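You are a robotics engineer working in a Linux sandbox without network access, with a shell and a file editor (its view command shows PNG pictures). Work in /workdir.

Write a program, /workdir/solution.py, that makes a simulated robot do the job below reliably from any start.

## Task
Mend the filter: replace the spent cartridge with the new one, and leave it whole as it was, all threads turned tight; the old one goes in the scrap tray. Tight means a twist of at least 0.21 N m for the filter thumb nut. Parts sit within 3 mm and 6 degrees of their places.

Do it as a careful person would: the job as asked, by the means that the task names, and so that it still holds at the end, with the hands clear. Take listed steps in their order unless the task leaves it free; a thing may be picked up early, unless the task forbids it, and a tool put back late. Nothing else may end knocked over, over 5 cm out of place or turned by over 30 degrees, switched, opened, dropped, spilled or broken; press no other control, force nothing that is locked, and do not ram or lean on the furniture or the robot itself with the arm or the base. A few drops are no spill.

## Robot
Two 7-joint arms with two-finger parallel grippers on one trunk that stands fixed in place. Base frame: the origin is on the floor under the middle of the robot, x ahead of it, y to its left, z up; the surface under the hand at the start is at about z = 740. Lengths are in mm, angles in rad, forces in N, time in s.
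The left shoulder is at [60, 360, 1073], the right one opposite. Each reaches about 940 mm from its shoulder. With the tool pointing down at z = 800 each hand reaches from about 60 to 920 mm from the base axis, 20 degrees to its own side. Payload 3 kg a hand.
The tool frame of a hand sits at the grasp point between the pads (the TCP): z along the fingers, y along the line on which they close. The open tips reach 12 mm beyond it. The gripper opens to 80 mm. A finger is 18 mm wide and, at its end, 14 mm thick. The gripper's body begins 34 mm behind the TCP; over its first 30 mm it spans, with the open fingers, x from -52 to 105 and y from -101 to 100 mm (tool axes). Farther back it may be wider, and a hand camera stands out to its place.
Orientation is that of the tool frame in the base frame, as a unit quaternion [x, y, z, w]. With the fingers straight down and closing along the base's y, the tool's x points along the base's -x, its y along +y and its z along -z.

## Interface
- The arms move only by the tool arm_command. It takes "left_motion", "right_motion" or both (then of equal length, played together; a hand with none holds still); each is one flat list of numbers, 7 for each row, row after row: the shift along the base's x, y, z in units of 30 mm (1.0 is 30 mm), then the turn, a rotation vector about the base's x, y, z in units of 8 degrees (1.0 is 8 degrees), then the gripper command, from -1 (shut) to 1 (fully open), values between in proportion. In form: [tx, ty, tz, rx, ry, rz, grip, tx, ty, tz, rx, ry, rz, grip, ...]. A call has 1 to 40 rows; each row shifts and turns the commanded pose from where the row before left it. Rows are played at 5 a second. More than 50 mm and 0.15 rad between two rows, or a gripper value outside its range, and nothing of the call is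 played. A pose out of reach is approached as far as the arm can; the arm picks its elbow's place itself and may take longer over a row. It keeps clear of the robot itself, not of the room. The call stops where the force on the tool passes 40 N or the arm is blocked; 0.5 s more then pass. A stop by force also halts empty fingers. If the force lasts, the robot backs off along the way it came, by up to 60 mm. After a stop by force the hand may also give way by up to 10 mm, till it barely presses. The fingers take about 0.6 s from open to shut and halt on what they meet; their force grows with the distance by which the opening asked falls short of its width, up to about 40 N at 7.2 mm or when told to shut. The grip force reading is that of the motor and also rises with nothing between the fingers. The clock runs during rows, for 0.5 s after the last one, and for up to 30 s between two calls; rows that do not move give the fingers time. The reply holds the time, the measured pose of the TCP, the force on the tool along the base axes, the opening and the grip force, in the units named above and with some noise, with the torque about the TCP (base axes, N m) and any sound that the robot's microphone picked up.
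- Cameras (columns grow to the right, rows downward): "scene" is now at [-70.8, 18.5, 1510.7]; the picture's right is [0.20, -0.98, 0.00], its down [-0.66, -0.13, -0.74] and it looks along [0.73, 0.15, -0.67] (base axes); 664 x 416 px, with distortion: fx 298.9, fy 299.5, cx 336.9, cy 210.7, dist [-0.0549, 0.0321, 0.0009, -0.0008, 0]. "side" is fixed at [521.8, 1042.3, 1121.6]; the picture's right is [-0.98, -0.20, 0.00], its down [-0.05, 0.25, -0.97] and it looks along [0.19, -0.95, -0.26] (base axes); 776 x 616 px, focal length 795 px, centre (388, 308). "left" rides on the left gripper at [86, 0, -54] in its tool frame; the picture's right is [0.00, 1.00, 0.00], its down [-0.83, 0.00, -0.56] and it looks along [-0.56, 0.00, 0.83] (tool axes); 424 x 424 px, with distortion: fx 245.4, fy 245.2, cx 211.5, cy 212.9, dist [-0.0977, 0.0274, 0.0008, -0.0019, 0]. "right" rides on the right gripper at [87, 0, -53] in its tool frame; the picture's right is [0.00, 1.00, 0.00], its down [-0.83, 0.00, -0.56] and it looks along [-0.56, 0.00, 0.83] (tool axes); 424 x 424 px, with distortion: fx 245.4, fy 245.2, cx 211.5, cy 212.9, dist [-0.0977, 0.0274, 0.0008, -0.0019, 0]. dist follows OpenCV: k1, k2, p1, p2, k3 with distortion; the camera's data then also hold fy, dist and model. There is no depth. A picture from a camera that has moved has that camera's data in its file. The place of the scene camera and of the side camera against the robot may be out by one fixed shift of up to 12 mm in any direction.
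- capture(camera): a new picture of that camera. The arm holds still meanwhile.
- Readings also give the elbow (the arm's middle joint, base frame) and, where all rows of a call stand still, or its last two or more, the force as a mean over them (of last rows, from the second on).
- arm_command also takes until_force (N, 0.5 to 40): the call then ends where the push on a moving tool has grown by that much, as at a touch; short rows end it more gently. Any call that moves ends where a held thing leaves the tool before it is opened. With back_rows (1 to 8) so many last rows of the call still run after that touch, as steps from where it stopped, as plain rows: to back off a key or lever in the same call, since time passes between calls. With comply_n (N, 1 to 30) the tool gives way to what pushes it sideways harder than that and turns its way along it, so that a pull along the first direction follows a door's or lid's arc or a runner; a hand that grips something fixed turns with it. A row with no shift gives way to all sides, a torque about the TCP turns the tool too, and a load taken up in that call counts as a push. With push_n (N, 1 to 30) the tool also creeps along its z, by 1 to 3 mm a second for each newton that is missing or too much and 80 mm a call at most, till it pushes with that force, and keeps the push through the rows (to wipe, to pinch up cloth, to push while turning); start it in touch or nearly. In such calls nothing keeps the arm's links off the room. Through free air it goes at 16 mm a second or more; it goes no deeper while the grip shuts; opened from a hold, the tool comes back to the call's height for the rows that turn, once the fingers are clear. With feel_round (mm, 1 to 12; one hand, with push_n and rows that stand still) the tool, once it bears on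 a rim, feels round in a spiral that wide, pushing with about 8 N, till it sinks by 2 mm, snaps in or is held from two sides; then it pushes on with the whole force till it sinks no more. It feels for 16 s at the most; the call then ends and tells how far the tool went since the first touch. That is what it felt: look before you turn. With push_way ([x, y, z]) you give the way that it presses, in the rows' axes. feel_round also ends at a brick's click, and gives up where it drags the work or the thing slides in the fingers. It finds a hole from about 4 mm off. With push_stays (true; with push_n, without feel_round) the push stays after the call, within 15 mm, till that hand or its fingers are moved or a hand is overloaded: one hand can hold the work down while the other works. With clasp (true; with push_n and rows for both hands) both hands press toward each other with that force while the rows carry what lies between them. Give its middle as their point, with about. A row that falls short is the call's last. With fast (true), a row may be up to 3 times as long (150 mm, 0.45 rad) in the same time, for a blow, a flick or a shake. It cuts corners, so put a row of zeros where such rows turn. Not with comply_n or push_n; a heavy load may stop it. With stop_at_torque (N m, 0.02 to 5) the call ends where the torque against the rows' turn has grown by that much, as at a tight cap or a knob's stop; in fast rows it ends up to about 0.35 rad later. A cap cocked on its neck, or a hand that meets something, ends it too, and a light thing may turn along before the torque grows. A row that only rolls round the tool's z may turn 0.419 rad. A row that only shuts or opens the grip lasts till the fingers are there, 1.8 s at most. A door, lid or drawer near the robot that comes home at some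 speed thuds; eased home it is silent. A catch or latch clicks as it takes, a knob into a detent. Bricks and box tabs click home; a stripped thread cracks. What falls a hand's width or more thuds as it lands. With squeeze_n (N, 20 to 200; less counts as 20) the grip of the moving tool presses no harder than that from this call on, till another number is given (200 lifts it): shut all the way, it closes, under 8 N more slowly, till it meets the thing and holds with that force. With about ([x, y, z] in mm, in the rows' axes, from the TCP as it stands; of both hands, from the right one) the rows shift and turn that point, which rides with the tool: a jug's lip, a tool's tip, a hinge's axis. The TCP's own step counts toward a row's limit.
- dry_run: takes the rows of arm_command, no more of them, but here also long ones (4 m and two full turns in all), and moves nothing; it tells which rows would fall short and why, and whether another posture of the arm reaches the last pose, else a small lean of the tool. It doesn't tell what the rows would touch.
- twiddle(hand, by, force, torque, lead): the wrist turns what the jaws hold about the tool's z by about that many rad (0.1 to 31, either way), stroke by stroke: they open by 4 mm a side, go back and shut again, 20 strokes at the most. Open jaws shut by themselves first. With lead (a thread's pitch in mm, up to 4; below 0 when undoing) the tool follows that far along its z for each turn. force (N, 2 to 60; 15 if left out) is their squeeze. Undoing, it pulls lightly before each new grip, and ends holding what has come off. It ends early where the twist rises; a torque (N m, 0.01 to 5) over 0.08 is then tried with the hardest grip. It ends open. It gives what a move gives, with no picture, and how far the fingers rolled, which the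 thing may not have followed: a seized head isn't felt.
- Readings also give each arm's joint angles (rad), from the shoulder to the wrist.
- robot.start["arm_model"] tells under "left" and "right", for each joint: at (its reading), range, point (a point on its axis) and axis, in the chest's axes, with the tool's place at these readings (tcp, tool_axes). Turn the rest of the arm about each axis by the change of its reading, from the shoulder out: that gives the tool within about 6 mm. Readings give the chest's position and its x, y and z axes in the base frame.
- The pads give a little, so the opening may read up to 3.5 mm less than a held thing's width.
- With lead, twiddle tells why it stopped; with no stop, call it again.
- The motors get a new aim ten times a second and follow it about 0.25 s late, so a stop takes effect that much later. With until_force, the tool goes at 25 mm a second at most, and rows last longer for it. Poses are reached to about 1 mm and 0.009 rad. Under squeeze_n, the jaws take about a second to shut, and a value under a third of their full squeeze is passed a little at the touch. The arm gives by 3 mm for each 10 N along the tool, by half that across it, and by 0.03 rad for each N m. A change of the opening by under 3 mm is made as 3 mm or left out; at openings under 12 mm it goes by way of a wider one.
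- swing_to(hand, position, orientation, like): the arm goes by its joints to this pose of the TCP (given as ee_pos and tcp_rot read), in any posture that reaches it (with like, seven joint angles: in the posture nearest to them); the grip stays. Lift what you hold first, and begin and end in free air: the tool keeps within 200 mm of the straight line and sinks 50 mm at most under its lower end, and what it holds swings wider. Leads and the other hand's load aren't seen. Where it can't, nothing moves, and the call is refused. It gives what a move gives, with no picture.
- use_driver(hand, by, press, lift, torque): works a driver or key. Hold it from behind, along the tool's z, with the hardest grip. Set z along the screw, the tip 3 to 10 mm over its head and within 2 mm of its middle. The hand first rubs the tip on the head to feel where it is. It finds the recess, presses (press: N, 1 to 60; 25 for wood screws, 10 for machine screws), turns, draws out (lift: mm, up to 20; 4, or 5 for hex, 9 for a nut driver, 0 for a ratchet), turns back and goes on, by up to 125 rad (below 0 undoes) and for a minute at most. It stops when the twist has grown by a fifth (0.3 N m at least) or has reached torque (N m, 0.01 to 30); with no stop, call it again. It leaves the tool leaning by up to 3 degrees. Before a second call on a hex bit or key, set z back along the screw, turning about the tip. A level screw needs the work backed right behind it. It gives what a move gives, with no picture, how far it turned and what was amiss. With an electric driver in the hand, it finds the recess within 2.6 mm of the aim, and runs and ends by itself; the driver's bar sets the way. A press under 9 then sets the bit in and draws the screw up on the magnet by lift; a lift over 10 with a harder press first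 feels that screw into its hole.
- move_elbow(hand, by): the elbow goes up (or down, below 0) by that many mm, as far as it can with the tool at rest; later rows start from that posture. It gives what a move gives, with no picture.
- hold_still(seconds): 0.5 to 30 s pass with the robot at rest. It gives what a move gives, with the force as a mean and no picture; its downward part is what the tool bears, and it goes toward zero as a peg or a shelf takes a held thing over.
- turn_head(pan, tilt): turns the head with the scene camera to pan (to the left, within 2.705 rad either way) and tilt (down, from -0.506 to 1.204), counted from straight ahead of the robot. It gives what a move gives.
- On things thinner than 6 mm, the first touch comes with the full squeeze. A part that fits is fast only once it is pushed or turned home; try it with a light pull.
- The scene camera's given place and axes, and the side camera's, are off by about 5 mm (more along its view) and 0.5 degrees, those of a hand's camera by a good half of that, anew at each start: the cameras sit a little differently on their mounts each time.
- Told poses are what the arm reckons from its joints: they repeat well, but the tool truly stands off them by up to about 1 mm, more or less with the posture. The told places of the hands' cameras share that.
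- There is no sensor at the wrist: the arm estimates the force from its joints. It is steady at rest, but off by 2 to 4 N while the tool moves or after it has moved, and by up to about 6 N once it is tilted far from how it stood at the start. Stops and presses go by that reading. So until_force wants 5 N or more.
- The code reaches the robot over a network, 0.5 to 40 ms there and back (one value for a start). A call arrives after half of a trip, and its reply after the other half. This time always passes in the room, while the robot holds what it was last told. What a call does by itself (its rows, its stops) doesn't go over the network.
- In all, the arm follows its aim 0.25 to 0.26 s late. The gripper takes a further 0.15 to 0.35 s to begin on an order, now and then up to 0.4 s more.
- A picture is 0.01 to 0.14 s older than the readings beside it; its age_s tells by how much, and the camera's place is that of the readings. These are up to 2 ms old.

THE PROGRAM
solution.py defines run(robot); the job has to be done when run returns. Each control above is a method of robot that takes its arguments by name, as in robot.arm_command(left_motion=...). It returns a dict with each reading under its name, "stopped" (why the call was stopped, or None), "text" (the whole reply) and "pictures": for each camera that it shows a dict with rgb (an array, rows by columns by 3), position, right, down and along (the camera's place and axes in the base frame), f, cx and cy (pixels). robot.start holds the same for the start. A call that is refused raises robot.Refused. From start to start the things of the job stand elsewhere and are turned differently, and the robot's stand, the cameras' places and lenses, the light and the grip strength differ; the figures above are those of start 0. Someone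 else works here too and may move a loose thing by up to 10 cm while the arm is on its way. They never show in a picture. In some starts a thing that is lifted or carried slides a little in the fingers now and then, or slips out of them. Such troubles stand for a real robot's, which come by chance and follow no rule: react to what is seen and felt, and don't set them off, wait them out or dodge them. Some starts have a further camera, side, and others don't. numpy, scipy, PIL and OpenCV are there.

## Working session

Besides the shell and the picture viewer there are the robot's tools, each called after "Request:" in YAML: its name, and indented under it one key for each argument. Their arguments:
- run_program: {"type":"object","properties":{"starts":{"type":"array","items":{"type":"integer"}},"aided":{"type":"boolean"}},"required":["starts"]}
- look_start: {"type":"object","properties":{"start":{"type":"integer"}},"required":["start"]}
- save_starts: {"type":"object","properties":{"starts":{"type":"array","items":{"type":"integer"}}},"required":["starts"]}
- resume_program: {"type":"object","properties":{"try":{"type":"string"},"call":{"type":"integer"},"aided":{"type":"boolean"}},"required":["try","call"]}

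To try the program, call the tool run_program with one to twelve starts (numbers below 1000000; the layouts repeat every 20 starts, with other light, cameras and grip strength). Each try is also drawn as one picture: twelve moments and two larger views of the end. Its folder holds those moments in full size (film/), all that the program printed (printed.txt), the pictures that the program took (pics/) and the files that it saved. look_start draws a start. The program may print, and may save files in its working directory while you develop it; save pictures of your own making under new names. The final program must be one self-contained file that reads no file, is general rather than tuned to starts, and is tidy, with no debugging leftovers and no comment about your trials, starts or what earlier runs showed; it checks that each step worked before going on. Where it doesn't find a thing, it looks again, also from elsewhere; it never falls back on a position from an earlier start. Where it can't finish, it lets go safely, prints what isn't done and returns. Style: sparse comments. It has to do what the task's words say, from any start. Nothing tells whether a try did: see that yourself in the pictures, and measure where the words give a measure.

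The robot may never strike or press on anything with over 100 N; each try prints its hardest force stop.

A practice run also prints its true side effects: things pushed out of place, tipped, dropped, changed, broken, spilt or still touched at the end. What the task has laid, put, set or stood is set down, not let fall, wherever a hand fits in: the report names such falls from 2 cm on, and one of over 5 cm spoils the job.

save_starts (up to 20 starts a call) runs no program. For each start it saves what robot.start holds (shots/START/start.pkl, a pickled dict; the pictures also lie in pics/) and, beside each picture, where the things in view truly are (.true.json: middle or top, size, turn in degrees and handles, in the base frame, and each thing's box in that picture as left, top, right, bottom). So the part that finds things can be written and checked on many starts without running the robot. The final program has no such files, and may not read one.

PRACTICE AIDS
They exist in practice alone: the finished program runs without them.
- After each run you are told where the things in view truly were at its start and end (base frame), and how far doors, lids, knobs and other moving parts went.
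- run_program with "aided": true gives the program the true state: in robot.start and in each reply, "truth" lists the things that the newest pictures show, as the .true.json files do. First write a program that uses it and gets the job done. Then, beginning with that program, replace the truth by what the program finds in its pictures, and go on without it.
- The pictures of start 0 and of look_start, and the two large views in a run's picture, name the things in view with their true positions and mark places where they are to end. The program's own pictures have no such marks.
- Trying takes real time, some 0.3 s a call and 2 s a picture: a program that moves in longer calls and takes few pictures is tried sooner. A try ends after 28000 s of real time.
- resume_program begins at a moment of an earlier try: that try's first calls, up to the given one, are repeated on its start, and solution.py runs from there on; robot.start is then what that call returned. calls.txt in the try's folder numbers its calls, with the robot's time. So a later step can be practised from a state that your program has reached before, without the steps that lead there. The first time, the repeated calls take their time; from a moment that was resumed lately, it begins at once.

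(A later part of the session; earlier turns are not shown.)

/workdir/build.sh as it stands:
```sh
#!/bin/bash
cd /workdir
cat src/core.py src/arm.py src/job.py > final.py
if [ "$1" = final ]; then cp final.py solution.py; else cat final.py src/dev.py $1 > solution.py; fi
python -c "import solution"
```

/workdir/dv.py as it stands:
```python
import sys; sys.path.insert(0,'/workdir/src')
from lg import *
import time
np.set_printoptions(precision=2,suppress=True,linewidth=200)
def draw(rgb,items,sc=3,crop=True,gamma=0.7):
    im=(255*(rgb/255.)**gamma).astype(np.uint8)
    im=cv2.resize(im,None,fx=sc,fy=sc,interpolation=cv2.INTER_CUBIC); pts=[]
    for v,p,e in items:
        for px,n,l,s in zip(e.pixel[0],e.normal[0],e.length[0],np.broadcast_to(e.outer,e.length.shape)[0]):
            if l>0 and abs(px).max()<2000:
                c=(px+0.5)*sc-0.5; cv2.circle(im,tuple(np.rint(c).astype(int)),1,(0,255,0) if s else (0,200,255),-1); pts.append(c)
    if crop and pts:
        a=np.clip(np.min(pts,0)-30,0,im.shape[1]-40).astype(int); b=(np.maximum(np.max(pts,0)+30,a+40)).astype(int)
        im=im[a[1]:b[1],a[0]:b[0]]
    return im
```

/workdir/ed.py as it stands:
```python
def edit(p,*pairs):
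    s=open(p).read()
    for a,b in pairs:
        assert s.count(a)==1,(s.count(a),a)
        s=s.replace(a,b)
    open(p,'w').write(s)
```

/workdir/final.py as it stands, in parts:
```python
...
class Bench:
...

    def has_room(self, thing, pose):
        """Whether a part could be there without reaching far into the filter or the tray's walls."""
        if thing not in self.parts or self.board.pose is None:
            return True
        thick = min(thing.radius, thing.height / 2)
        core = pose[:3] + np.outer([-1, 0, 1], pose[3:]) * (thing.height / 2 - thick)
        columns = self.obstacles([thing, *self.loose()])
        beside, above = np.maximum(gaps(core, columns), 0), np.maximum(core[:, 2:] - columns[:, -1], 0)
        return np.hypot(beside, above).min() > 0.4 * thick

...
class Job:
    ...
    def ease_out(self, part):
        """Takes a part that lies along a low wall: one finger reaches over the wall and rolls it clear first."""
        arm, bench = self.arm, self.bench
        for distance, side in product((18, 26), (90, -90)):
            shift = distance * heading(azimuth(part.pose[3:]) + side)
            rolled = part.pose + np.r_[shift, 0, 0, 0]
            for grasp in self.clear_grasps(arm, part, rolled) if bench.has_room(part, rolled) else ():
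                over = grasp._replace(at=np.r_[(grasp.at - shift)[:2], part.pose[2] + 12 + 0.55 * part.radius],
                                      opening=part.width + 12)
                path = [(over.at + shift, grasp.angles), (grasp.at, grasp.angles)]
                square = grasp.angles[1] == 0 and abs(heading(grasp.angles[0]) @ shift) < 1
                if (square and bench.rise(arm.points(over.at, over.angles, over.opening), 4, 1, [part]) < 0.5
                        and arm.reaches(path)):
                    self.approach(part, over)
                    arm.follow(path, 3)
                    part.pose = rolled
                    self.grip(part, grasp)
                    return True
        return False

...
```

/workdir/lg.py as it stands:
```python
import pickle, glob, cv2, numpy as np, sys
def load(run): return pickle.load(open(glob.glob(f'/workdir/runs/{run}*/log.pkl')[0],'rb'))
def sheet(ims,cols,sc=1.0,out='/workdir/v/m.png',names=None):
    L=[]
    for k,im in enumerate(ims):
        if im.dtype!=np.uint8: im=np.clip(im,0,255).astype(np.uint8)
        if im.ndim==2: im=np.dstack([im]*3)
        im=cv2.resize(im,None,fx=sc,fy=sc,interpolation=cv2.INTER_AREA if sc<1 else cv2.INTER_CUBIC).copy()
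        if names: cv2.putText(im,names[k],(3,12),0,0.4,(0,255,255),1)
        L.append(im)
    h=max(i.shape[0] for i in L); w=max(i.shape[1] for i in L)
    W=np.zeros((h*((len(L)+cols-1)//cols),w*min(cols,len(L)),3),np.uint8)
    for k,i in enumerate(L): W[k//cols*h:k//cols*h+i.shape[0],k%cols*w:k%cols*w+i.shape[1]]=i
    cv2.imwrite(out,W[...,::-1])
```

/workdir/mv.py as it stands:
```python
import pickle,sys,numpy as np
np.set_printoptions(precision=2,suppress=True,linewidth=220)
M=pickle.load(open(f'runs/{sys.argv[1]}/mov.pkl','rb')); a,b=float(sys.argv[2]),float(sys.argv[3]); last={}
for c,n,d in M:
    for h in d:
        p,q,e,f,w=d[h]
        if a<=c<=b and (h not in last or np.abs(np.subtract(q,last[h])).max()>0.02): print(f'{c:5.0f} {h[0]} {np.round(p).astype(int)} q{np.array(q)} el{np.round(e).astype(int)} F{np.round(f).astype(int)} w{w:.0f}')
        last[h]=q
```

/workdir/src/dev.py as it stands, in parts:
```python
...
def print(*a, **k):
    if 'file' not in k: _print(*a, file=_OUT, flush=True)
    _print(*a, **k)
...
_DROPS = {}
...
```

```bash
cd /workdir && awk '/678\]/{f=1} f' runs/041_start14/dev.txt | cut -c1-170 | grep -v -E "height_on|weigh" | head -24; python mv.py 041_start14 678 730 | cut -c1-150; python - <<'E'
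import pickle, numpy as np
from lg import *
L=pickle.load(open('runs/041_start14/log.pkl','rb'))
for i,l in enumerate(L[44:62],44):
    t=l['all'].get('scrap tray'); e=l['poses']['scrap tray']
    print(i,round(l['clock']),l['tag'],np.round(t['centre'][:2]),np.round(e,2))
sheet([L[i]['pic']['rgb'] for i in (53,54,55,56,57,58)],3,0.9)
E
```

```text
[   678] examine #55 True spent cartridge [690.8 205.9 770. ] lean 90 az 89 err [0.8 3.9 1. ] true tilt 90
[   678] choose_grasp   left none
[   678] choose_grasp   left none
[   678] choose_grasp   left none
[   678] ELBOW left [ 270.  188. 1255.] [ 300.  281. 1280.]
[   705] placing   None None
[   705] placing   [432.4 175.4 761.2] [-75.   -0.1]
[   727] lower   above 23.6 z 768.8 F [1.  1.2 3.4]
Setback: there was no room to take the spent cartridge
[   736] ELBOW left [  31.  262. 1383.] [  41.  276. 1388.]
[   747] examine #58 True spent cartridge [413.7 185.  761. ] lean 90 az 104 err [-1.3 -0.   1. ] true tilt 90
[   747] choose_grasp   left none
[   747] choose_grasp   left none
[   747] choose_grasp   left none
[   747] choose_grasp   left none
Setback: there was no room to take the spent cartridge
[   771] ELBOW left [ -12.  284. 1382.] [  -7.  300. 1387.]
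[   775] ELBOW left [  19.  245. 1376.] [  51.  289. 1392.]
[   786] examine #61 True spent cartridge [413.7 185.1 761. ] lean 90 az 104 err [-1.3  0.1  1. ] true tilt 90
[   786] choose_grasp   left none
[   786] choose_grasp   left none
[   786] choose_grasp   left none
[   786] choose_grasp   left none
Setback: there was no room to take the spent cartridge
  692 l [690 173 840] q[ 0.34  0.63 -0.05  1.79  0.04  0.72  1.83] el[ 300  281 1280] F[1 2 0] w80
  694 l [691 212 839] q[ 0.28  0.61 -0.06  1.83  0.05  0.7   1.75] el[ 300  295 1285] F[ 2 -1  0] w54
  696 l [691 213 794] q[ 0.28  0.7  -0.06  1.81  0.06  0.63  1.75] el[ 317  290 1262] F[-1  0  0] w54
  700 l [672 214 770] q[ 0.29  0.71 -0.05  1.87  0.07  0.56  1.74] el[ 319  288 1259] F[1 2 0] w54
  711 l [672 214 818] q[ 0.3   0.61 -0.07  1.91  0.06  0.63  1.74] el[ 298  293 1286] F[ 0  1 -3] w43
  717 l [432 175 809] q[-0.15  0.26  0.52  2.65 -0.44  0.29 -0.53] el[ 214  342 1361] F[ 1  2 -1] w43
  724 l [433 174 768] q[ 0.03  0.39  0.3   2.6  -0.66  0.19 -0.35] el[ 252  330 1336] F[0 0 2] w43
  725 l [432 174 770] q[-0.03  0.39  0.37  2.6  -0.6   0.23 -0.41] el[ 251  336 1337] F[-2  1  2] w43
  727 l [433 175 769] q[-0.01  0.39  0.34  2.6  -0.63  0.21 -0.38] el[ 251  334 1336] F[1 1 3] w43
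  728 l [432 175 768] q[-0.03  0.39  0.36  2.6  -0.61  0.23 -0.41] el[ 253  337 1335] F[ 1  1 -1] w69
  729 l [432 176 816] q[-0.2   0.24  0.58  2.65 -0.38  0.33 -0.58] el[ 207  344 1364] F[0 2 0] w69
44 586 examine:spent cartridge comb:spent cartridge [597. 201.] [6.0036e+02 2.0149e+02 7.4900e+02 1.0000e+00 3.0000e-02 0.0000e+00]
45 589 examine:spent cartridge comb:spent cartridge [597. 201.] [6.0036e+02 2.0149e+02 7.4900e+02 1.0000e+00 3.0000e-02 0.0000e+00]
46 609 lookouts comb:spent cartridge [597. 201.] [6.0036e+02 2.0149e+02 7.4900e+02 1.0000e+00 3.0000e-02 0.0000e+00]
47 624 lookouts comb:spent cartridge [597. 201.] [6.0036e+02 2.0149e+02 7.4900e+02 1.0000e+00 3.0000e-02 0.0000e+00]
48 629 examine:spent cartridge comb:spent cartridge [597. 201.] [5.9647e+02 2.0286e+02 7.4900e+02 1.0000e+00 2.0000e-02 0.0000e+00]
49 633 examine:spent cartridge comb:spent cartridge [597. 201.] [5.9647e+02 2.0286e+02 7.4900e+02 1.0000e+00 2.0000e-02 0.0000e+00]
50 656 confirm:spent cartridge approach:spent cartridge [597. 201.] [5.9647e+02 2.0286e+02 7.4900e+02 1.0000e+00 2.0000e-02 0.0000e+00]
51 659 confirm:spent cartridge approach:spent cartridge [597. 201.] [5.9647e+02 2.0286e+02 7.4900e+02 1.0000e+00 2.0000e-02 0.0000e+00]
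52 666 overview lookouts [597. 201.] [5.9647e+02 2.0286e+02 7.4900e+02 1.0000e+00 2.0000e-02 0.0000e+00]
53 674 examine:spent cartridge comb:spent cartridge [597. 201.] [6.0022e+02 2.0145e+02 7.4900e+02 1.0000e+00 5.0000e-02 0.0000e+00]
54 678 examine:spent cartridge comb:spent cartridge [597. 201.] [6.0022e+02 2.0145e+02 7.4900e+02 1.0000e+00 5.0000e-02 0.0000e+00]
55 736 overview lookouts [505. 206.] [6.0022e+02 2.0145e+02 7.4900e+02 1.0000e+00 5.0000e-02 0.0000e+00]
56 743 examine:spent cartridge comb:spent cartridge [505. 206.] [5.0623e+02 2.0923e+02 7.4900e+02 9.6000e-01 2.7000e-01 0.0000e+00]
57 747 examine:spent cartridge comb:spent cartridge [505. 206.] [5.0623e+02 2.0923e+02 7.4900e+02 9.6000e-01 2.7000e-01 0.0000e+00]
58 775 overview lookouts [505. 206.] [5.0623e+02 2.0923e+02 7.4900e+02 9.6000e-01 2.7000e-01 0.0000e+00]
59 782 examine:spent cartridge comb:spent cartridge [505. 206.] [5.0623e+02 2.0923e+02 7.4900e+02 9.6000e-01 2.7000e-01 0.0000e+00]
60 786 examine:spent cartridge comb:spent cartridge [505. 206.] [5.0623e+02 2.0923e+02 7.4900e+02 9.6000e-01 2.7000e-01 0.0000e+00]
61 814 overview lookouts [505. 206.] [5.0623e+02 2.0923e+02 7.4900e+02 9.6000e-01 2.7000e-01 0.0000e+00]
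```

View /workdir/v/m.png

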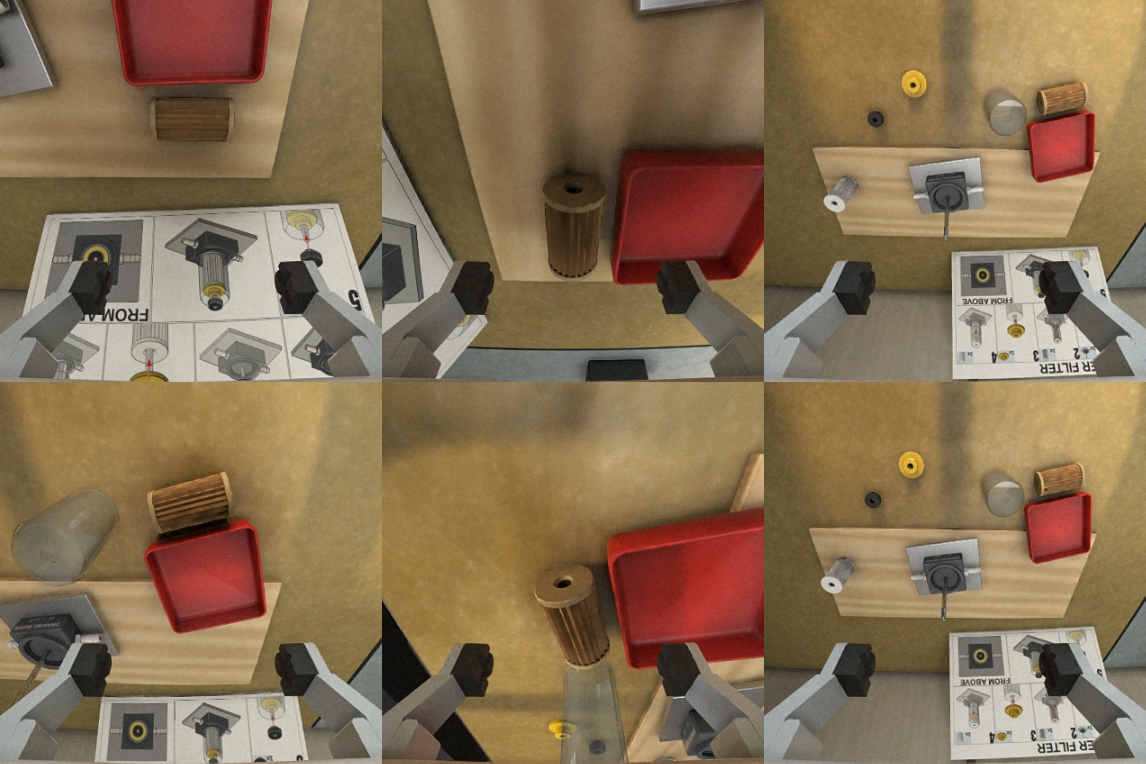

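```bash
cd /workdir && python - <<'E'
from ed import edit
edit('src/core.py',
("""    def has_room(self, thing, pose):
        \"\"\"Whether a part could be there without reaching far into the filter or the tray's walls.\"\"\"""",
"""    def has_room(self, thing, pose, share=0.4):
        \"\"\"Whether that share of a part's thickness would be clear of the filter and the tray's walls there.\"\"\""""),
("min() > 0.4 * thick","min() > share * thick"))
edit('src/job.py',("bench.has_room(part, rolled) else","bench.has_room(part, rolled, 0.95) else"))
E
./build.sh; awk 'length>120' final.py
```

```text
(no output)
```

Request:
resume_program:
  try: "039_start14"
  call: 126
  aided: true

```text
start 14: the program ran to its end; ended at 1170 s after 364 calls; force stops 0; side effects: none; picture: runs/042_start14/film.png
truly, at the start (base frame, mm): filter head middle [606.0, -15.0, 828.0], turned -82.0 degrees; new cartridge middle [601.0, -238.0, 786.0], turned -61.0 degrees; pressure plate middle [606.0, -15.0, 874.0], turned -82.0 degrees; filter bowl middle [606.0, -15.0, 840.0], turned -82.0 degrees; filter thumb nut middle [606.0, -15.0, 896.0], turned -82.0 degrees; spent cartridge middle [606.0, -15.0, 828.0], turned -82.0 degrees; scrap top [604.0, 203.0, 753.0], turned -90.0 degrees; scrap tray middle [604.0, 203.0, 764.0], turned -90.0 degrees; label middle [558.0, 635.0, 815.0], turned -90.0 degrees
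truly, at the end (base frame, mm): filter head middle [604.0, -24.0, 828.0], turned -82.0 degrees; new cartridge middle [605.0, -25.0, 828.0], turned -45.0 degrees; pressure plate middle [603.0, -24.0, 874.0], turned -96.0 degrees; filter bowl middle [604.0, -23.0, 840.0], turned -109.0 degrees; filter thumb nut middle [604.0, -24.0, 896.0], turned -63.0 degrees; spent cartridge middle [598.0, 204.0, 774.0], turned -90.0 degrees; scrap top [595.0, 193.0, 753.0], turned -88.0 degrees
Setback: the spent cartridge has moved
Setback: there was no room to take the spent cartridge
The filter has its new cartridge and is tight; the spent one is in the scrap tray.
cpu 79 pics 95
```

```bash
cd /workdir && grep -m1 -A26 "examine .*True spent" runs/042_start14/dev.txt | cut -c1-170 | grep -v -E "height_on|weigh"
```

```text
[   529] examine #32 True spent cartridge [689.4 206.5 770. ] lean 90 az 89 err [-0.6  4.5  1. ] true tilt 90
[   529] choose_grasp   left none
[   529] choose_grasp   left none
[   529] choose_grasp   left none
Setback: the spent cartridge has moved
[   566] examine #37 True spent cartridge [689.6 206.  770. ] lean 90 az 89 err [-0.4  4.   1. ] true tilt 90
[   566] choose_grasp   left none
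[   566] choose_grasp   left none
[   566] choose_grasp   left none
[   589] placing   None None
[   589] placing   [402.1 160.  761.1] [-75.    0.1]
[   614] lower   above 16.4 z 761.5 F [0.5 2.1 0.4]
Setback: there was no room to take the spent cartridge
[   632] examine #40 True spent cartridge [396.9 171.3 761. ] lean 90 az 104 err [-1.1  0.3  0. ] true tilt 90
[   632] choose_grasp   left [398.7 164.  761. ] [-76.3   0. ] open 68
[   639] placing   [607.3 199.8 774.2] [0. 0.]
[   658] lower   above 16.1 z 774.3 F [1.1 2.5 0.3]
[   674] examine #46 True spent cartridge [599.9 212.5 774. ] lean 90 az -1 err [-0.1 -0.5  1. ] true tilt 90
[   686] examine #49 True new cartridge [ 601.2 -238.6  786.5] lean 0 az 0 err [ 0.2 -0.6  0.5] true tilt 0
[   689] choose_grasp   left [ 601.2 -238.6  810. ] [-30.  45.] open 68
[   705] check_hold   [16.6  0.  16.4] 45.1 true [16.9 -1.  16.6]
[   709] check_hold   [16.6  0.  16.4] 45.1 true [17.7 -0.2 17. ]
[   724] lower   above 12.7 z 852.5 F [2.7 1.3 1.8]
```

```bash
cd /workdir && awk '/724\]/{f=1} f' runs/042_start14/dev.txt | cut -c1-200 | grep -v -E "height_on|weigh|ELBOW" | head -44
```

```text
[   724] lower   above 12.7 z 852.5 F [2.7 1.3 1.8]
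[   738] examine_rod #58 True new cartridge [605.7 -15.3 828.5] lean 0 az 0 err [-0.3  0.7  0.5] true tilt 0 head [605.7 -15.3]
[   746] examine #61 True pressure plate [397.1 -72.7 748. ] lean 0 az 0 err [-0.9  0.3  0. ] true tilt 0
[   746] choose_grasp   left [397.1 -72.7 760. ] [0. 0.] open 50
[   763] check_hold   [-0.   0.  11.3] -0.2 true [-1.5 -0.6 10.5]
[   774] lower   above 25.4 z 898.7 F [ 0.3  2.3 -0.7]
[   774] check_hold   [-0.   0.  11.3] -0.2 true [-1.5 -0.2 10.7]
[   774]   stop: arm_command stopped in row 3 (left hand): it sank and bears again, or is held from two sides; the commanded pose is now the measured one [601.4, -14.7, 884.1] [0.1, 0.8, 0.6] []
[   789] lower   above 10.6 z 883.9 F [-0.1  1.5 -0.5]
[   800] examine_rod #69 True pressure plate [603.1 -15.7 874. ] lean 0 az 0 err [0.1 0.3 0. ] true tilt 0 head [603.1 -15.7]
[   809] examine #72 True bowl [430.7  76.2 788.5] lean 0 az 0 err [-0.3 -0.8 -0.5] true tilt 0
[   809] choose_grasp   left [430.7  76.2 825. ] [0. 0.] open 80
[   823] check_hold   [ 0.2 -0.  40.7] -0.1 true [-0.9 -0.1 37.2]
[   840] lower   above 12.4 z 876.6 F [-0.9  1.7 -0.4]
[   860] lower   above 31.2 z 923.2 F [ 0.7  1.4 -0.2]
[   872] lower   above 23.1 z 899.1 F [ 1.   1.2 -1.8]
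[   886] lower   above 35.1 z 927.1 F [ 0.5 -0.7 -0.5]
[   900] lower   above 27.5 z 903.5 F [ 0.7  0.8 -1.8]
[   915] lower   above 8.4 z 900.4 F [0.9 1.2 1.2]
[   917] examine_rod #79 True bowl [603.9 -23.7 839.5] lean 0 az 0 err [-1.1 -0.7 -0.5] true tilt 0 head [603.9 -23.7]
[   926] examine #82 True thumb nut [ 457.3 -149.2  748. ] lean 0 az 0 err [ 0.3 -0.2  0. ] true tilt 0
[   926] choose_grasp   left [ 457.3 -149.2  754.5] [0. 0.] open 54
[   939] check_hold   [-0.1  0.   6.4] -0.1 true [-0.3 -0.4  6.6]
[   945] lower   above 12.0 z 910.5 F [-0.3  1.8  0.6]
[   956] examine_rod #89 True thumb nut [604.1 -23.3 904. ] lean 0 az 0 err [0.1 0.7 0. ] true tilt 0 head [604.1 -23.3]
[  1090]   stop: twiddle the twist at the wrist rose to the torque asked for [604.5, -23.5, 907.5] [2.0, 0.6, 1.4] []
[  1134] examine_rod #92 True thumb nut [603.9 -23.4 896. ] lean 0 az 0 err [-0.1  0.6  0. ] true tilt 0 head [603.9 -23.4]
[  1154] pull_tight True [0.03, 0.1, 0.13, 0.08, 0.2, 0.08, 0.11, 0.04, 0.22, 0.21, 0.33, 0.29, 0.44, 0.27, 0.18, 0.45, 0.42, 0.51]
[  1166] examine #95 True spent cartridge [598.2 203.6 774. ] lean 90 az -1 err [ 0.2 -0.4  0. ] true tilt 90
The filter has its new cartridge and is tight; the spent one is in the scrap tray.
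cpu 79 pics 95
```

```bash
cd /workdir && cat > drops3.py <<'E'
_DROPS.update({('new cartridge',1):(60,260),('pressure plate',2):(60,330),('bowl',2):(60,330),('thumb nut',2):(60,330)})
E
./build.sh drops3.py
```

```text
(no output)
```

Request:
run_program:
  starts: [1,3,6,9,10,12,15,17]
  aided: true

```text
start 1: the program ran to its end; ended at 1009 s after 419 calls; force stops 0; side effects: none; picture: runs/043_start1/film.png
truly, at the start (base frame, mm): filter head middle [663.0, 43.0, 828.0], turned -88.0 degrees; new cartridge middle [543.0, -105.0, 786.0], turned -67.0 degrees; pressure plate middle [663.0, 43.0, 874.0], turned -88.0 degrees; filter bowl middle [663.0, 43.0, 840.0], turned -88.0 degrees; filter thumb nut middle [663.0, 43.0, 896.0], turned -88.0 degrees; spent cartridge middle [663.0, 43.0, 828.0], turned -88.0 degrees; scrap top [614.0, 239.0, 753.0], turned -91.0 degrees; scrap tray middle [614.0, 239.0, 764.0], turned -91.0 degrees
truly, at the end (base frame, mm): filter head middle [662.0, 42.0, 828.0], turned -88.0 degrees; new cartridge middle [662.0, 43.0, 828.0], turned -33.0 degrees; pressure plate middle [662.0, 43.0, 874.0], turned 109.0 degrees; filter bowl middle [662.0, 41.0, 840.0], turned -89.0 degrees; filter thumb nut middle [662.0, 42.0, 896.0], turned -95.0 degrees; spent cartridge middle [604.0, 238.0, 790.0], turned -71.0 degrees; scrap top [614.0, 239.0, 753.0], turned -91.0 degrees
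Setback: the new cartridge slipped out
Setback: the pressure plate slipped out
Setback: the bowl slipped out
Setback: the thumb nut slipped out
The filter has its new cartridge and is tight; the spent one is in the scrap tray.
cpu 58 pics 110

start 3: the program ran to its end; ended at 1031 s after 432 calls; force stops 1, the hardest at 40 N; side effects: none; picture: runs/043_start3/film.png
truly, at the start (base frame, mm): filter head middle [638.0, 53.0, 828.0], turned -97.0 degrees; new cartridge middle [558.0, -112.0, 786.0], turned -78.0 degrees; pressure plate middle [638.0, 53.0, 874.0], turned -97.0 degrees; filter bowl middle [638.0, 53.0, 840.0], turned -97.0 degrees; filter thumb nut middle [638.0, 53.0, 896.0], turned -97.0 degrees; spent cartridge middle [638.0, 53.0, 828.0], turned -97.0 degrees; scrap top [644.0, 245.0, 753.0], turned -93.0 degrees; scrap tray middle [644.0, 245.0, 764.0], turned -93.0 degrees; filter parts board middle [675.0, 43.0, 744.0], turned -93.0 degrees
truly, at the end (base frame, mm): filter head middle [638.0, 53.0, 828.0], turned -96.0 degrees; new cartridge middle [639.0, 54.0, 828.0], turned -66.0 degrees; pressure plate middle [639.0, 53.0, 874.0], turned -97.0 degrees; filter bowl middle [638.0, 54.0, 840.0], turned -104.0 degrees; filter thumb nut middle [638.0, 53.0, 896.0], turned -75.0 degrees; spent cartridge middle [631.0, 244.0, 790.0], turned -83.0 degrees; scrap top [644.0, 245.0, 753.0], turned -93.0 degrees
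Setback: the new cartridge slipped out
Setback: the pressure plate slipped out
Setback: the bowl slipped out
Setback: the bowl slipped out
Setback: the bowl slipped out
Setback: the thumb nut slipped out
The filter has its new cartridge and is tight; the spent one is in the scrap tray.
cpu 70 pics 112

start 6: the program ran to its end; ended at 1040 s after 452 calls; force stops 0; side effects: none; picture: runs/043_start6/film.png
truly, at the start (base frame, mm): filter head middle [716.0, -9.0, 828.0], turned -84.0 degrees; new cartridge middle [554.0, -253.0, 786.0], turned 62.0 degrees; pressure plate middle [716.0, -9.0, 874.0], turned -84.0 degrees; filter bowl middle [716.0, -9.0, 840.0], turned -84.0 degrees; filter thumb nut middle [716.0, -9.0, 896.0], turned -84.0 degrees; spent cartridge middle [716.0, -9.0, 828.0], turned -84.0 degrees; scrap top [643.0, 174.0, 753.0], turned -91.0 degrees; scrap tray middle [643.0, 174.0, 764.0], turned -91.0 degrees
truly, at the end (base frame, mm): filter head middle [716.0, -9.0, 828.0], turned -84.0 degrees; new cartridge middle [716.0, -8.0, 828.0], turned 65.0 degrees; pressure plate middle [716.0, -8.0, 874.0], turned -128.0 degrees; filter bowl middle [717.0, -8.0, 840.0], turned -112.0 degrees; filter thumb nut middle [716.0, -9.0, 896.0], turned -74.0 degrees; spent cartridge middle [628.0, 177.0, 790.0], turned -80.0 degrees; scrap top [643.0, 175.0, 753.0], turned -91.0 degrees
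Setback: the new cartridge slipped out
Setback: the pressure plate slipped out
Setback: the bowl slipped out
Setback: the thumb nut slipped out
The filter has its new cartridge and is tight; the spent one is in the scrap tray.
cpu 75 pics 115

start 9: the program ran to its end; ended at 1183 s after 570 calls; force stops 0; side effects: none; picture: runs/043_start9/film.png
truly, at the start (base frame, mm): filter head middle [676.0, -33.0, 828.0], turned -81.0 degrees; new cartridge middle [475.0, -125.0, 760.0], turned 104.0 degrees; pressure plate middle [676.0, -33.0, 874.0], turned -81.0 degrees; filter bowl middle [676.0, -33.0, 840.0], turned -81.0 degrees; filter thumb nut middle [676.0, -33.0, 896.0], turned -81.0 degrees; spent cartridge middle [676.0, -33.0, 828.0], turned -81.0 degrees; scrap top [591.0, 160.0, 753.0], turned -85.0 degrees; scrap tray middle [591.0, 160.0, 764.0], turned -85.0 degrees; filter parts board middle [649.0, -35.0, 744.0], turned -85.0 degrees
truly, at the end (base frame, mm): filter head middle [676.0, -33.0, 828.0], turned -81.0 degrees; new cartridge middle [676.0, -33.0, 828.0], turned 106.0 degrees; pressure plate middle [676.0, -33.0, 874.0], turned -71.0 degrees; filter bowl middle [675.0, -33.0, 840.0], turned -92.0 degrees; filter thumb nut middle [676.0, -33.0, 896.0], turned 83.0 degrees; spent cartridge middle [583.0, 164.0, 790.0], turned -89.0 degrees; scrap top [592.0, 160.0, 753.0], turned -85.0 degrees
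Setback: the new cartridge slipped out
Setback: the pressure plate slipped out
Setback: the pressure plate slipped out
Setback: the bowl slipped out
Setback: the thumb nut slipped out
The filter has its new cartridge and is tight; the spent one is in the scrap tray.
cpu 79 pics 124

start 10: the program ran to its end; ended at 1304 s after 590 calls; force stops 0; side effects: none; picture: runs/043_start10/film.png
truly, at the start (base frame, mm): filter head middle [674.0, 65.0, 828.0], turned -76.0 degrees; new cartridge middle [585.0, -197.0, 786.0], turned 78.0 degrees; pressure plate middle [674.0, 65.0, 874.0], turned -76.0 degrees; filter bowl middle [674.0, 65.0, 840.0], turned -76.0 degrees; filter thumb nut middle [674.0, 65.0, 896.0], turned -76.0 degrees; spent cartridge middle [674.0, 65.0, 828.0], turned -76.0 degrees; scrap top [664.0, 237.0, 753.0], turned -99.0 degrees; scrap tray middle [664.0, 237.0, 764.0], turned -99.0 degrees
truly, at the end (base frame, mm): filter head middle [673.0, 65.0, 828.0], turned -77.0 degrees; new cartridge middle [674.0, 65.0, 828.0], turned 71.0 degrees; pressure plate middle [673.0, 65.0, 874.0], turned -75.0 degrees; filter bowl middle [673.0, 65.0, 840.0], turned 153.0 degrees; filter thumb nut middle [673.0, 65.0, 896.0], turned -129.0 degrees; spent cartridge middle [650.0, 236.0, 790.0], turned -60.0 degrees; scrap top [664.0, 237.0, 753.0], turned -99.0 degrees
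Setback: the new cartridge slipped out
Setback: the pressure plate slipped out
Setback: the bowl slipped out
Setback: the thumb nut slipped out
The filter has its new cartridge and is tight; the spent one is in the scrap tray.
cpu 88 pics 137

start 12: the program ran to its end; ended at 1168 s after 437 calls; force stops 0; side effects: none; picture: runs/043_start12/film.png
truly, at the start (base frame, mm): filter head middle [655.0, -69.0, 828.0], turned -108.0 degrees; new cartridge middle [524.0, -135.0, 786.0], turned 43.0 degrees; pressure plate middle [655.0, -69.0, 874.0], turned -108.0 degrees; filter bowl middle [655.0, -69.0, 840.0], turned -108.0 degrees; filter thumb nut middle [655.0, -69.0, 896.0], turned -108.0 degrees; spent cartridge middle [655.0, -69.0, 828.0], turned -108.0 degrees; scrap top [607.0, 117.0, 753.0], turned -93.0 degrees; water filter leaflet middle [902.0, 154.0, 873.0], turned -90.0 degrees; scrap tray middle [607.0, 117.0, 764.0], turned -93.0 degrees; filter parts board middle [635.0, -85.0, 744.0], turned -93.0 degrees
truly, at the end (base frame, mm): filter head middle [655.0, -69.0, 828.0], turned -108.0 degrees; new cartridge middle [554.0, -21.0, 786.0], turned 41.0 degrees; pressure plate middle [375.0, 22.0, 748.0], turned -107.0 degrees; filter bowl middle [363.0, -142.0, 789.0], turned -108.0 degrees; filter thumb nut middle [465.0, 16.0, 748.0], turned -45.0 degrees; spent cartridge middle [597.0, 119.0, 790.0], turned -93.0 degrees; scrap top [607.0, 117.0, 753.0], turned -93.0 degrees
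Setback: the new cartridge slipped out
Setback: there was no free place for the new cartridge
Setback: there was no free place for the new cartridge
Setback: there was no free place for the new cartridge
Setback: there was no free place for the new cartridge
Setback: there was no free place for the new cartridge
Setback: there was no free place for the new cartridge
Setback: there was no free place for the new cartridge
Setback: there was no free place for the new cartridge
Setback: there was no free place for the new cartridge
Setback: there was no free place for the new cartridge
Setback: there was no free place for the new cartridge
Stopped, because there was no free place for the new cartridge. Not done: fit the new cartridge; fit the pressure plate; fit the bowl; screw the thumb nut tight; see that the spent cartridge is still in the tray
cpu 209 pics 101

start 15: the program ran to its end; ended at 940 s after 394 calls; force stops 0; side effects: none; picture: runs/043_start15/film.png
truly, at the start (base frame, mm): filter head middle [644.0, -29.0, 828.0], turned -78.0 degrees; new cartridge middle [625.0, -210.0, 786.0], turned -116.0 degrees; pressure plate middle [644.0, -29.0, 874.0], turned -78.0 degrees; filter bowl middle [644.0, -29.0, 840.0], turned -78.0 degrees; filter thumb nut middle [644.0, -29.0, 896.0], turned -78.0 degrees; spent cartridge middle [644.0, -29.0, 828.0], turned -78.0 degrees; scrap top [602.0, 153.0, 753.0], turned -91.0 degrees; scrap tray middle [602.0, 153.0, 764.0], turned -91.0 degrees; filter parts board middle [638.0, -48.0, 744.0], turned -91.0 degrees; water filter leaflet middle [895.0, 203.0, 873.0], turned -92.0 degrees
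truly, at the end (base frame, mm): filter head middle [643.0, -29.0, 828.0], turned -78.0 degrees; new cartridge middle [643.0, -29.0, 828.0], turned -113.0 degrees; pressure plate middle [643.0, -29.0, 874.0], turned -77.0 degrees; filter bowl middle [644.0, -29.0, 840.0], turned -79.0 degrees; filter thumb nut middle [643.0, -29.0, 896.0], turned -86.0 degrees; spent cartridge middle [599.0, 155.0, 790.0], turned -87.0 degrees; scrap top [602.0, 153.0, 753.0], turned -91.0 degrees
Setback: the spent cartridge slipped out
Setback: the new cartridge slipped out
Setback: the pressure plate slipped out
Setback: the bowl slipped out
Setback: the thumb nut slipped out
The filter has its new cartridge and is tight; the spent one is in the scrap tray.
cpu 49 pics 101

start 17: the program ran to its end; ended at 984 s after 435 calls; force stops 0; side effects: none; picture: runs/043_start17/film.png
truly, at the start (base frame, mm): filter head middle [722.0, 124.0, 828.0], turned -92.0 degrees; new cartridge middle [557.0, -37.0, 786.0], turned 43.0 degrees; pressure plate middle [722.0, 124.0, 874.0], turned -92.0 degrees; filter bowl middle [722.0, 124.0, 840.0], turned -92.0 degrees; filter thumb nut middle [722.0, 124.0, 896.0], turned -92.0 degrees; spent cartridge middle [722.0, 124.0, 828.0], turned -92.0 degrees; scrap top [649.0, 311.0, 753.0], turned -93.0 degrees; scrap tray middle [649.0, 311.0, 764.0], turned -93.0 degrees
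truly, at the end (base frame, mm): filter head middle [722.0, 124.0, 828.0], turned -92.0 degrees; new cartridge middle [723.0, 124.0, 828.0], turned 25.0 degrees; pressure plate middle [722.0, 124.0, 874.0], turned -92.0 degrees; filter bowl middle [723.0, 123.0, 840.0], turned -91.0 degrees; filter thumb nut middle [722.0, 124.0, 896.0], turned -96.0 degrees; spent cartridge middle [631.0, 311.0, 790.0], turned -77.0 degrees; scrap top [650.0, 311.0, 753.0], turned -93.0 degrees
Setback: the new cartridge slipped out
Setback: the pressure plate slipped out
Setback: the bowl slipped out
Setback: the thumb nut slipped out
The filter has its new cartridge and is tight; the spent one is in the scrap tray.
cpu 56 pics 104
```

```bash
cd /workdir && awk '/INJECTED/{f=1} f' runs/043_start12/dev.txt | cut -c1-190 | grep -v -E "height_on|weigh|ELBOW" | head -24; echo; awk '/INJECTED drop of bowl/{f=1} f' runs/043_start3/dev.txt | cut -c1-230 | grep -v -E "height_on|weigh|ELBOW" | head -30
```

```text
[   421] INJECTED drop of new cartridge [522.0, 6.2, 986.4]
Setback: the new cartridge slipped out
[   439] examine #36 True new cartridge [522.3   4.3 786.5] lean 0 az 0 err [-0.7 -0.7  0.5] true tilt 0
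[   442] choose_grasp   left [522.3   4.3 810. ] [-15.  35.] open 68
[   449] placing   None None
[   449] placing   None None
[   466] SWING left ([521.4, 3.5, 1036.5], [2.295, 0.316, -1.604, 2.405, 0.143, 0.202, 0.387])
[   470] placing   None None
[   493] lower   above 70.0 z 810.0 F [ 0.7 -1.7  1.1]
Setback: there was no free place for the new cartridge
[   507] examine #42 True new cartridge [521.5   3.6 786.5] lean 0 az 0 err [-1.5 -0.4  0.5] true tilt 0
[   512] choose_grasp   left [521.5   3.6 810. ] [-15.  35.] open 68
[   518] placing   None None
[   518] placing   None None
[   535] SWING left ([522.5, 3.5, 1037.3], [0.014, -0.016, 0.616, 2.353, -0.761, 0.304, 1.045])
[   536] placing   None None
[   558] lower   above 70.6 z 810.6 F [0.2 0.5 0.5]
Setback: there was no free place for the new cartridge
[   574] examine #48 True new cartridge [520.8   3.5 786.5] lean 0 az 0 err [-1.2 -0.5  0.5] true tilt 0
[   578] choose_grasp   left [520.8   3.5 810. ] [-15.  35.] open 68
[   584] placing   None None
[   584] placing   None None
[   600] SWING left ([520.5, 4.1, 1036.5], [0.024, -0.019, 0.607, 2.36, -0.749, 0.3, 1.035])
[   601] placing   None None

[   617] INJECTED drop of bowl [592.4, -1.9, 993.2]
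Setback: the bowl slipped out
[   635] examine #74 True bowl [493.7 -38.5 769. ] lean 90 az -127 err [ 1.7 -0.5  0. ] true tilt 90
[   635] choose_grasp   left [476.2 -62.2 774.4] [53.5 35. ] open 80
[   643] placing   [434.7 -95.1 820.6] [-30. -50.]
[   644]   stop: arm_command stopped in row 26 (left hand): the held thing left the tool; the commanded pose is now the measured one [434.2, -94.7, 842.3] [2.5, 1.5, 3.3] []
Setback: the bowl slipped out
[   664] examine #79 True bowl [383.  -78.7 769. ] lean 90 az 149 err [ 2.  -0.7  0. ] true tilt 90
[   664] choose_grasp   left [357.7 -63.5 774.4] [-31.  35.] open 80
[   671] placing   [434.7 -95.2 820.4] [-30. -50.]
[   682] lower   above 14.7 z 819.1 F [-0.7  0.6  3.9]
[   696] examine #84 True bowl [435.6 -94.5 788.5] lean 0 az 0 err [ 0.6 -0.5 -0.5] true tilt 0
[   696] choose_grasp   left [435.6 -94.5 825. ] [0. 0.] open 80
[   705]   stop: arm_command stopped in row 8 (left hand): the force on the tool passed its limit at 40 N (the readings are from after the stop); the commanded pose is now the measured one [485.6, -70.7, 849.7] [-1.1, 0.9, 3.5] []
Setback: the bowl slipped out
[   720] examine #89 True bowl [474.9 -95.  788.5] lean 0 az 0 err [ 0.9  0.  -0.5] true tilt 0
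[   720] choose_grasp   left [474.9 -95.  825. ] [0. 0.] open 80
[   735] check_hold   [ 0.3 -0.  36.5] 0.1 true [ 2.4  0.4 36.6]
[   751] lower   above 12.2 z 876.2 F [-0.6  0.8  2. ]
[   773] lower   above 8.5 z 900.5 F [2.4 1.9 3.1]
[   775] examine_rod #96 True bowl [639.7  54.2 839.5] lean 0 az 0 err [ 1.7  0.2 -0.5] true tilt 0 head [639.7  54.2]
[   784] examine #99 True thumb nut [429.   63.8 748. ] lean 0 az 0 err [ 1.  -0.2  0. ] true tilt 0
[   784] choose_grasp   left [429.   63.8 754.5] [0. 0.] open 54
[   805] check_hold   [0.2 0.  6.3] -0.0 true [ 1.  -0.4  5.7]
[   806] INJECTED drop of thumb nut [639.7, 53.9, 928.3]
Setback: the thumb nut slipped out
[   818] examine_rod #106 True thumb nut [639.5  54.1 904. ] lean 0 az 0 err [1.5 1.1 0. ] true tilt 0 head [639.5  54.1]
[   953]   stop: twiddle the twist at the wrist rose to the torque asked for [638.7, 53.8, 901.9] [1.7, 0.6, 1.8] []
[   997] examine_rod #109 True thumb nut [639.2  54.  896. ] lean 0 az 0 err [1.2 1.  0. ] true tilt 0 head [639.2  54. ]
[  1015] pull_tight True [0.01, 0.05, 0.06, 0.12, 0.01, -0.08, -0.06, 0.04, 0.21, 0.27, 0.18, 0.34, 0.34, 0.52]
```

```bash
cd /workdir && python mv.py 043_start3 694 710 | cut -c1-150; ls runs/043_start3 runs/043_start3/film | head -30; grep -n " 70[0-9]\.[0-9] s\| 69[6-9]\.[0-9] s" runs/043_start3/calls.txt
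```

```text
  694 l [457 -95 973] q[ 0.56  0.29  0.31  1.97 -0.11  0.91  0.92] el[ 186  251 1354] F[ 1 -2  0] w80
  696 l [390 -94 873] q[ 0.64  0.35  0.3   2.18 -0.19  0.63  1.07] el[ 193  231 1342] F[1 0 1] w80
  699 l [436 -95 891] q[ 0.59  0.39  0.29  2.06 -0.16  0.72  1.  ] el[ 206  233 1336] F[1 1 2] w80
  703 l [436 -95 825] q[ 0.63  0.52  0.25  2.06 -0.22  0.59  1.03] el[ 232  210 1307] F[-2  2  4] w80
  705 l [436 -95 843] q[ 0.62  0.48  0.26  2.07 -0.21  0.62  1.02] el[ 224  217 1316] F[ 0  0 -1] w58
  707 l [486 -71 850] q[ 0.54  0.5   0.25  2.01 -0.19  0.64  0.92] el[ 239  228 1312] F[-1  1  4] w0
runs/043_start3:
calls.txt
dev.txt
film
film.png
log.pkl
mov.pkl
pics
printed.txt
solution.py

runs/043_start3/film:
00_0s.png
01_14s.png
02_42s.png
03_230s.png
04_271s.png
05_342s.png
06_403s.png
07_505s.png
08_592s.png
09_697s.png
10_889s.png
11_1031s.png
314:314 696.5 s arm_command
315:315 696.5 s capture
316:316 697.4 s dry_run
317:317 699.3 s arm_command
318:318 699.3 s capture
319:319 702.7 s arm_command
320:320 702.7 s capture
321:321 704.4 s arm_command
322:322 704.4 s dry_run
323:323 705.4 s arm_command
324:324 707.4 s arm_command
325:325 708.7 s arm_command
```

```bash
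cd /workdir && cat t38.py | head -40; cat t24.py | head -30
```

```text
import sys; sys.path.insert(0,'/workdir')
from final import *
import final, pickle, json, glob
np.set_printoptions(precision=1,suppress=True,linewidth=200)
class R:
    Refused=Exception
    def __init__(s,k): s.start=pickle.load(open(f'shots/{k}/start.pkl','rb'))
final.Arm.reaches=lambda s,p: all(s.spans(*x) for x in p)
def setup(k):
    j=Job(R(k)); T={}
    for f in glob.glob(f'shots/{k}/pics/*.true.json'):
        d=json.load(open(f)); d=d if isinstance(d,list) else d.get('things',d)
        for t in d: T[t['name']]=t
    return j,T


def scene(k):
    j,T=setup(k); b=j.bench
    P=lambda n,z,dy=0: np.r_[T[n]['centre'][:2],z,heading(T[n]['yaw']+dy)]
    b.tray.pose=P('scrap tray',749); 
    if 'filter parts board' in T: b.board.pose=P('filter parts board',740)
    else:
        w=b.tray.pose[3:]*np.sign(b.tray.pose[4]); b.board.pose=np.r_[b.tray.pose[:2]-200*w[:2]+41*np.cross(w,UP)[:2],740,w]
    b.head.pose=P('filter head',749); b.put_head(b.head.pose); b.new.pose=np.r_[T['new cartridge']['centre'][:2],786.5,UP]
    b.new.pose[2]=T['new cartridge']['centre'][2]
    if T['new cartridge']['tilt']==90: b.new.pose[3:]=heading(14)
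    j.arm=min(j.arms,key=lambda a:apart(a.shoulder,b.head.pose)); j.arm=j.arm_for(b.new,b.new.pose); return j
def put(j,at,ang): j.arm.at,j.arm.angles,j.arm.turn=at,np.array(ang,float),orientation(*ang)
def pick(j,p,goal=None):
    j.arm=j.arm_for(p,p.pose); g=j.choose_grasp(p)
    if g is None: return 'NONE'
    put(j,g.at,g.angles); p.pose[3:]=g.axis; j.lifted(p); return f'{j.arm.side[0]}{g.angles.astype(int).tolist()}'
def drop(j,spots,level):
    at,ang=j.placing(spots,level); p=j.arm.part
    if at is None: return 'NONE'
    put(j,at,ang); p.pose=turned(j.arm.turn,j.arm.hold,at); j.arm.part=None; return f'{p.pose[:2].astype(int).tolist()}'+(f'{ang.astype(int).tolist()}' if ang[1]>5 else '')
from dv import *
from core import *
import core
def bench_of(e):
    B=Bench()
    for t in (B.board,B.head,B.tray,*B.parts): t.pose=None if e['poses'][t.name] is None else e['poses'][t.name].copy()
    B.stack=[p for p in (B.spent,B.new,B.plate,B.bowl,B.nut) if p.name in e['stack']]
    return B
def view_of(e,signed=True): return View(e['pic'],np.zeros(6) if e['mount'] is None else e['mount'],e['w'],signed)
tube = [(5.5, -37.5), (20.8, -37.5), (20.8, 37.5), (5.5, 37.5)]
body = [(5.5, -33.5), (19.8, -33.5), (19.8, 33.5), (5.5, 33.5)]
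V={'now':[Turned(tube,[colour(light=-0.3, red=2), colour(red=-0.5)],0.12)],
   'both':[Turned(tube,[colour(light=-0.3, red=2), colour(red=-0.5),colour(light=0.7),colour(light=-0.7)],0.12)],
   'light':[Turned(tube,[colour(light=-0.3, red=2), colour(red=-0.5),colour(light=0.7)],0.12)],
   }
if __name__=='__main__':
  S=[('016_start13',[37,38,39,40,41,47,48,49,50,51,54,55,56,64,65,66,71,72,73,74,79]),('013_start10',[21,22,23,24,36]),('013_start12',[24,25,26,27]),('013_start8',[21,22,23,39,44,47]),('016_start15',range(9,60,4))]
  for run,idx in S:
    L=load(run)
    for i in idx:
        e=L[i]; c=np.array(e['all']['spent cartridge']['centre']); s=f"{run[4:]} {i} {e['tag'][:9]:9} "
        for k,sh in V.items():
            B=bench_of(e); B.spent.shape=sh; B.spent.pose=None; v=view_of(e)
            M=B.search(B.spent,v); t=best([m for m in M if np.linalg.norm(m.pose[:3]-c)<15]); f=best([m for m in M if apart(m.pose,c)>30])
            s+=f' | {k} {t.score:.2f} f {f.score:.2f}'+(f' {f.pose[:3].round()} {lean_of(f.pose):.0f}' if f.score>0.4 else '')
        print(s)
```

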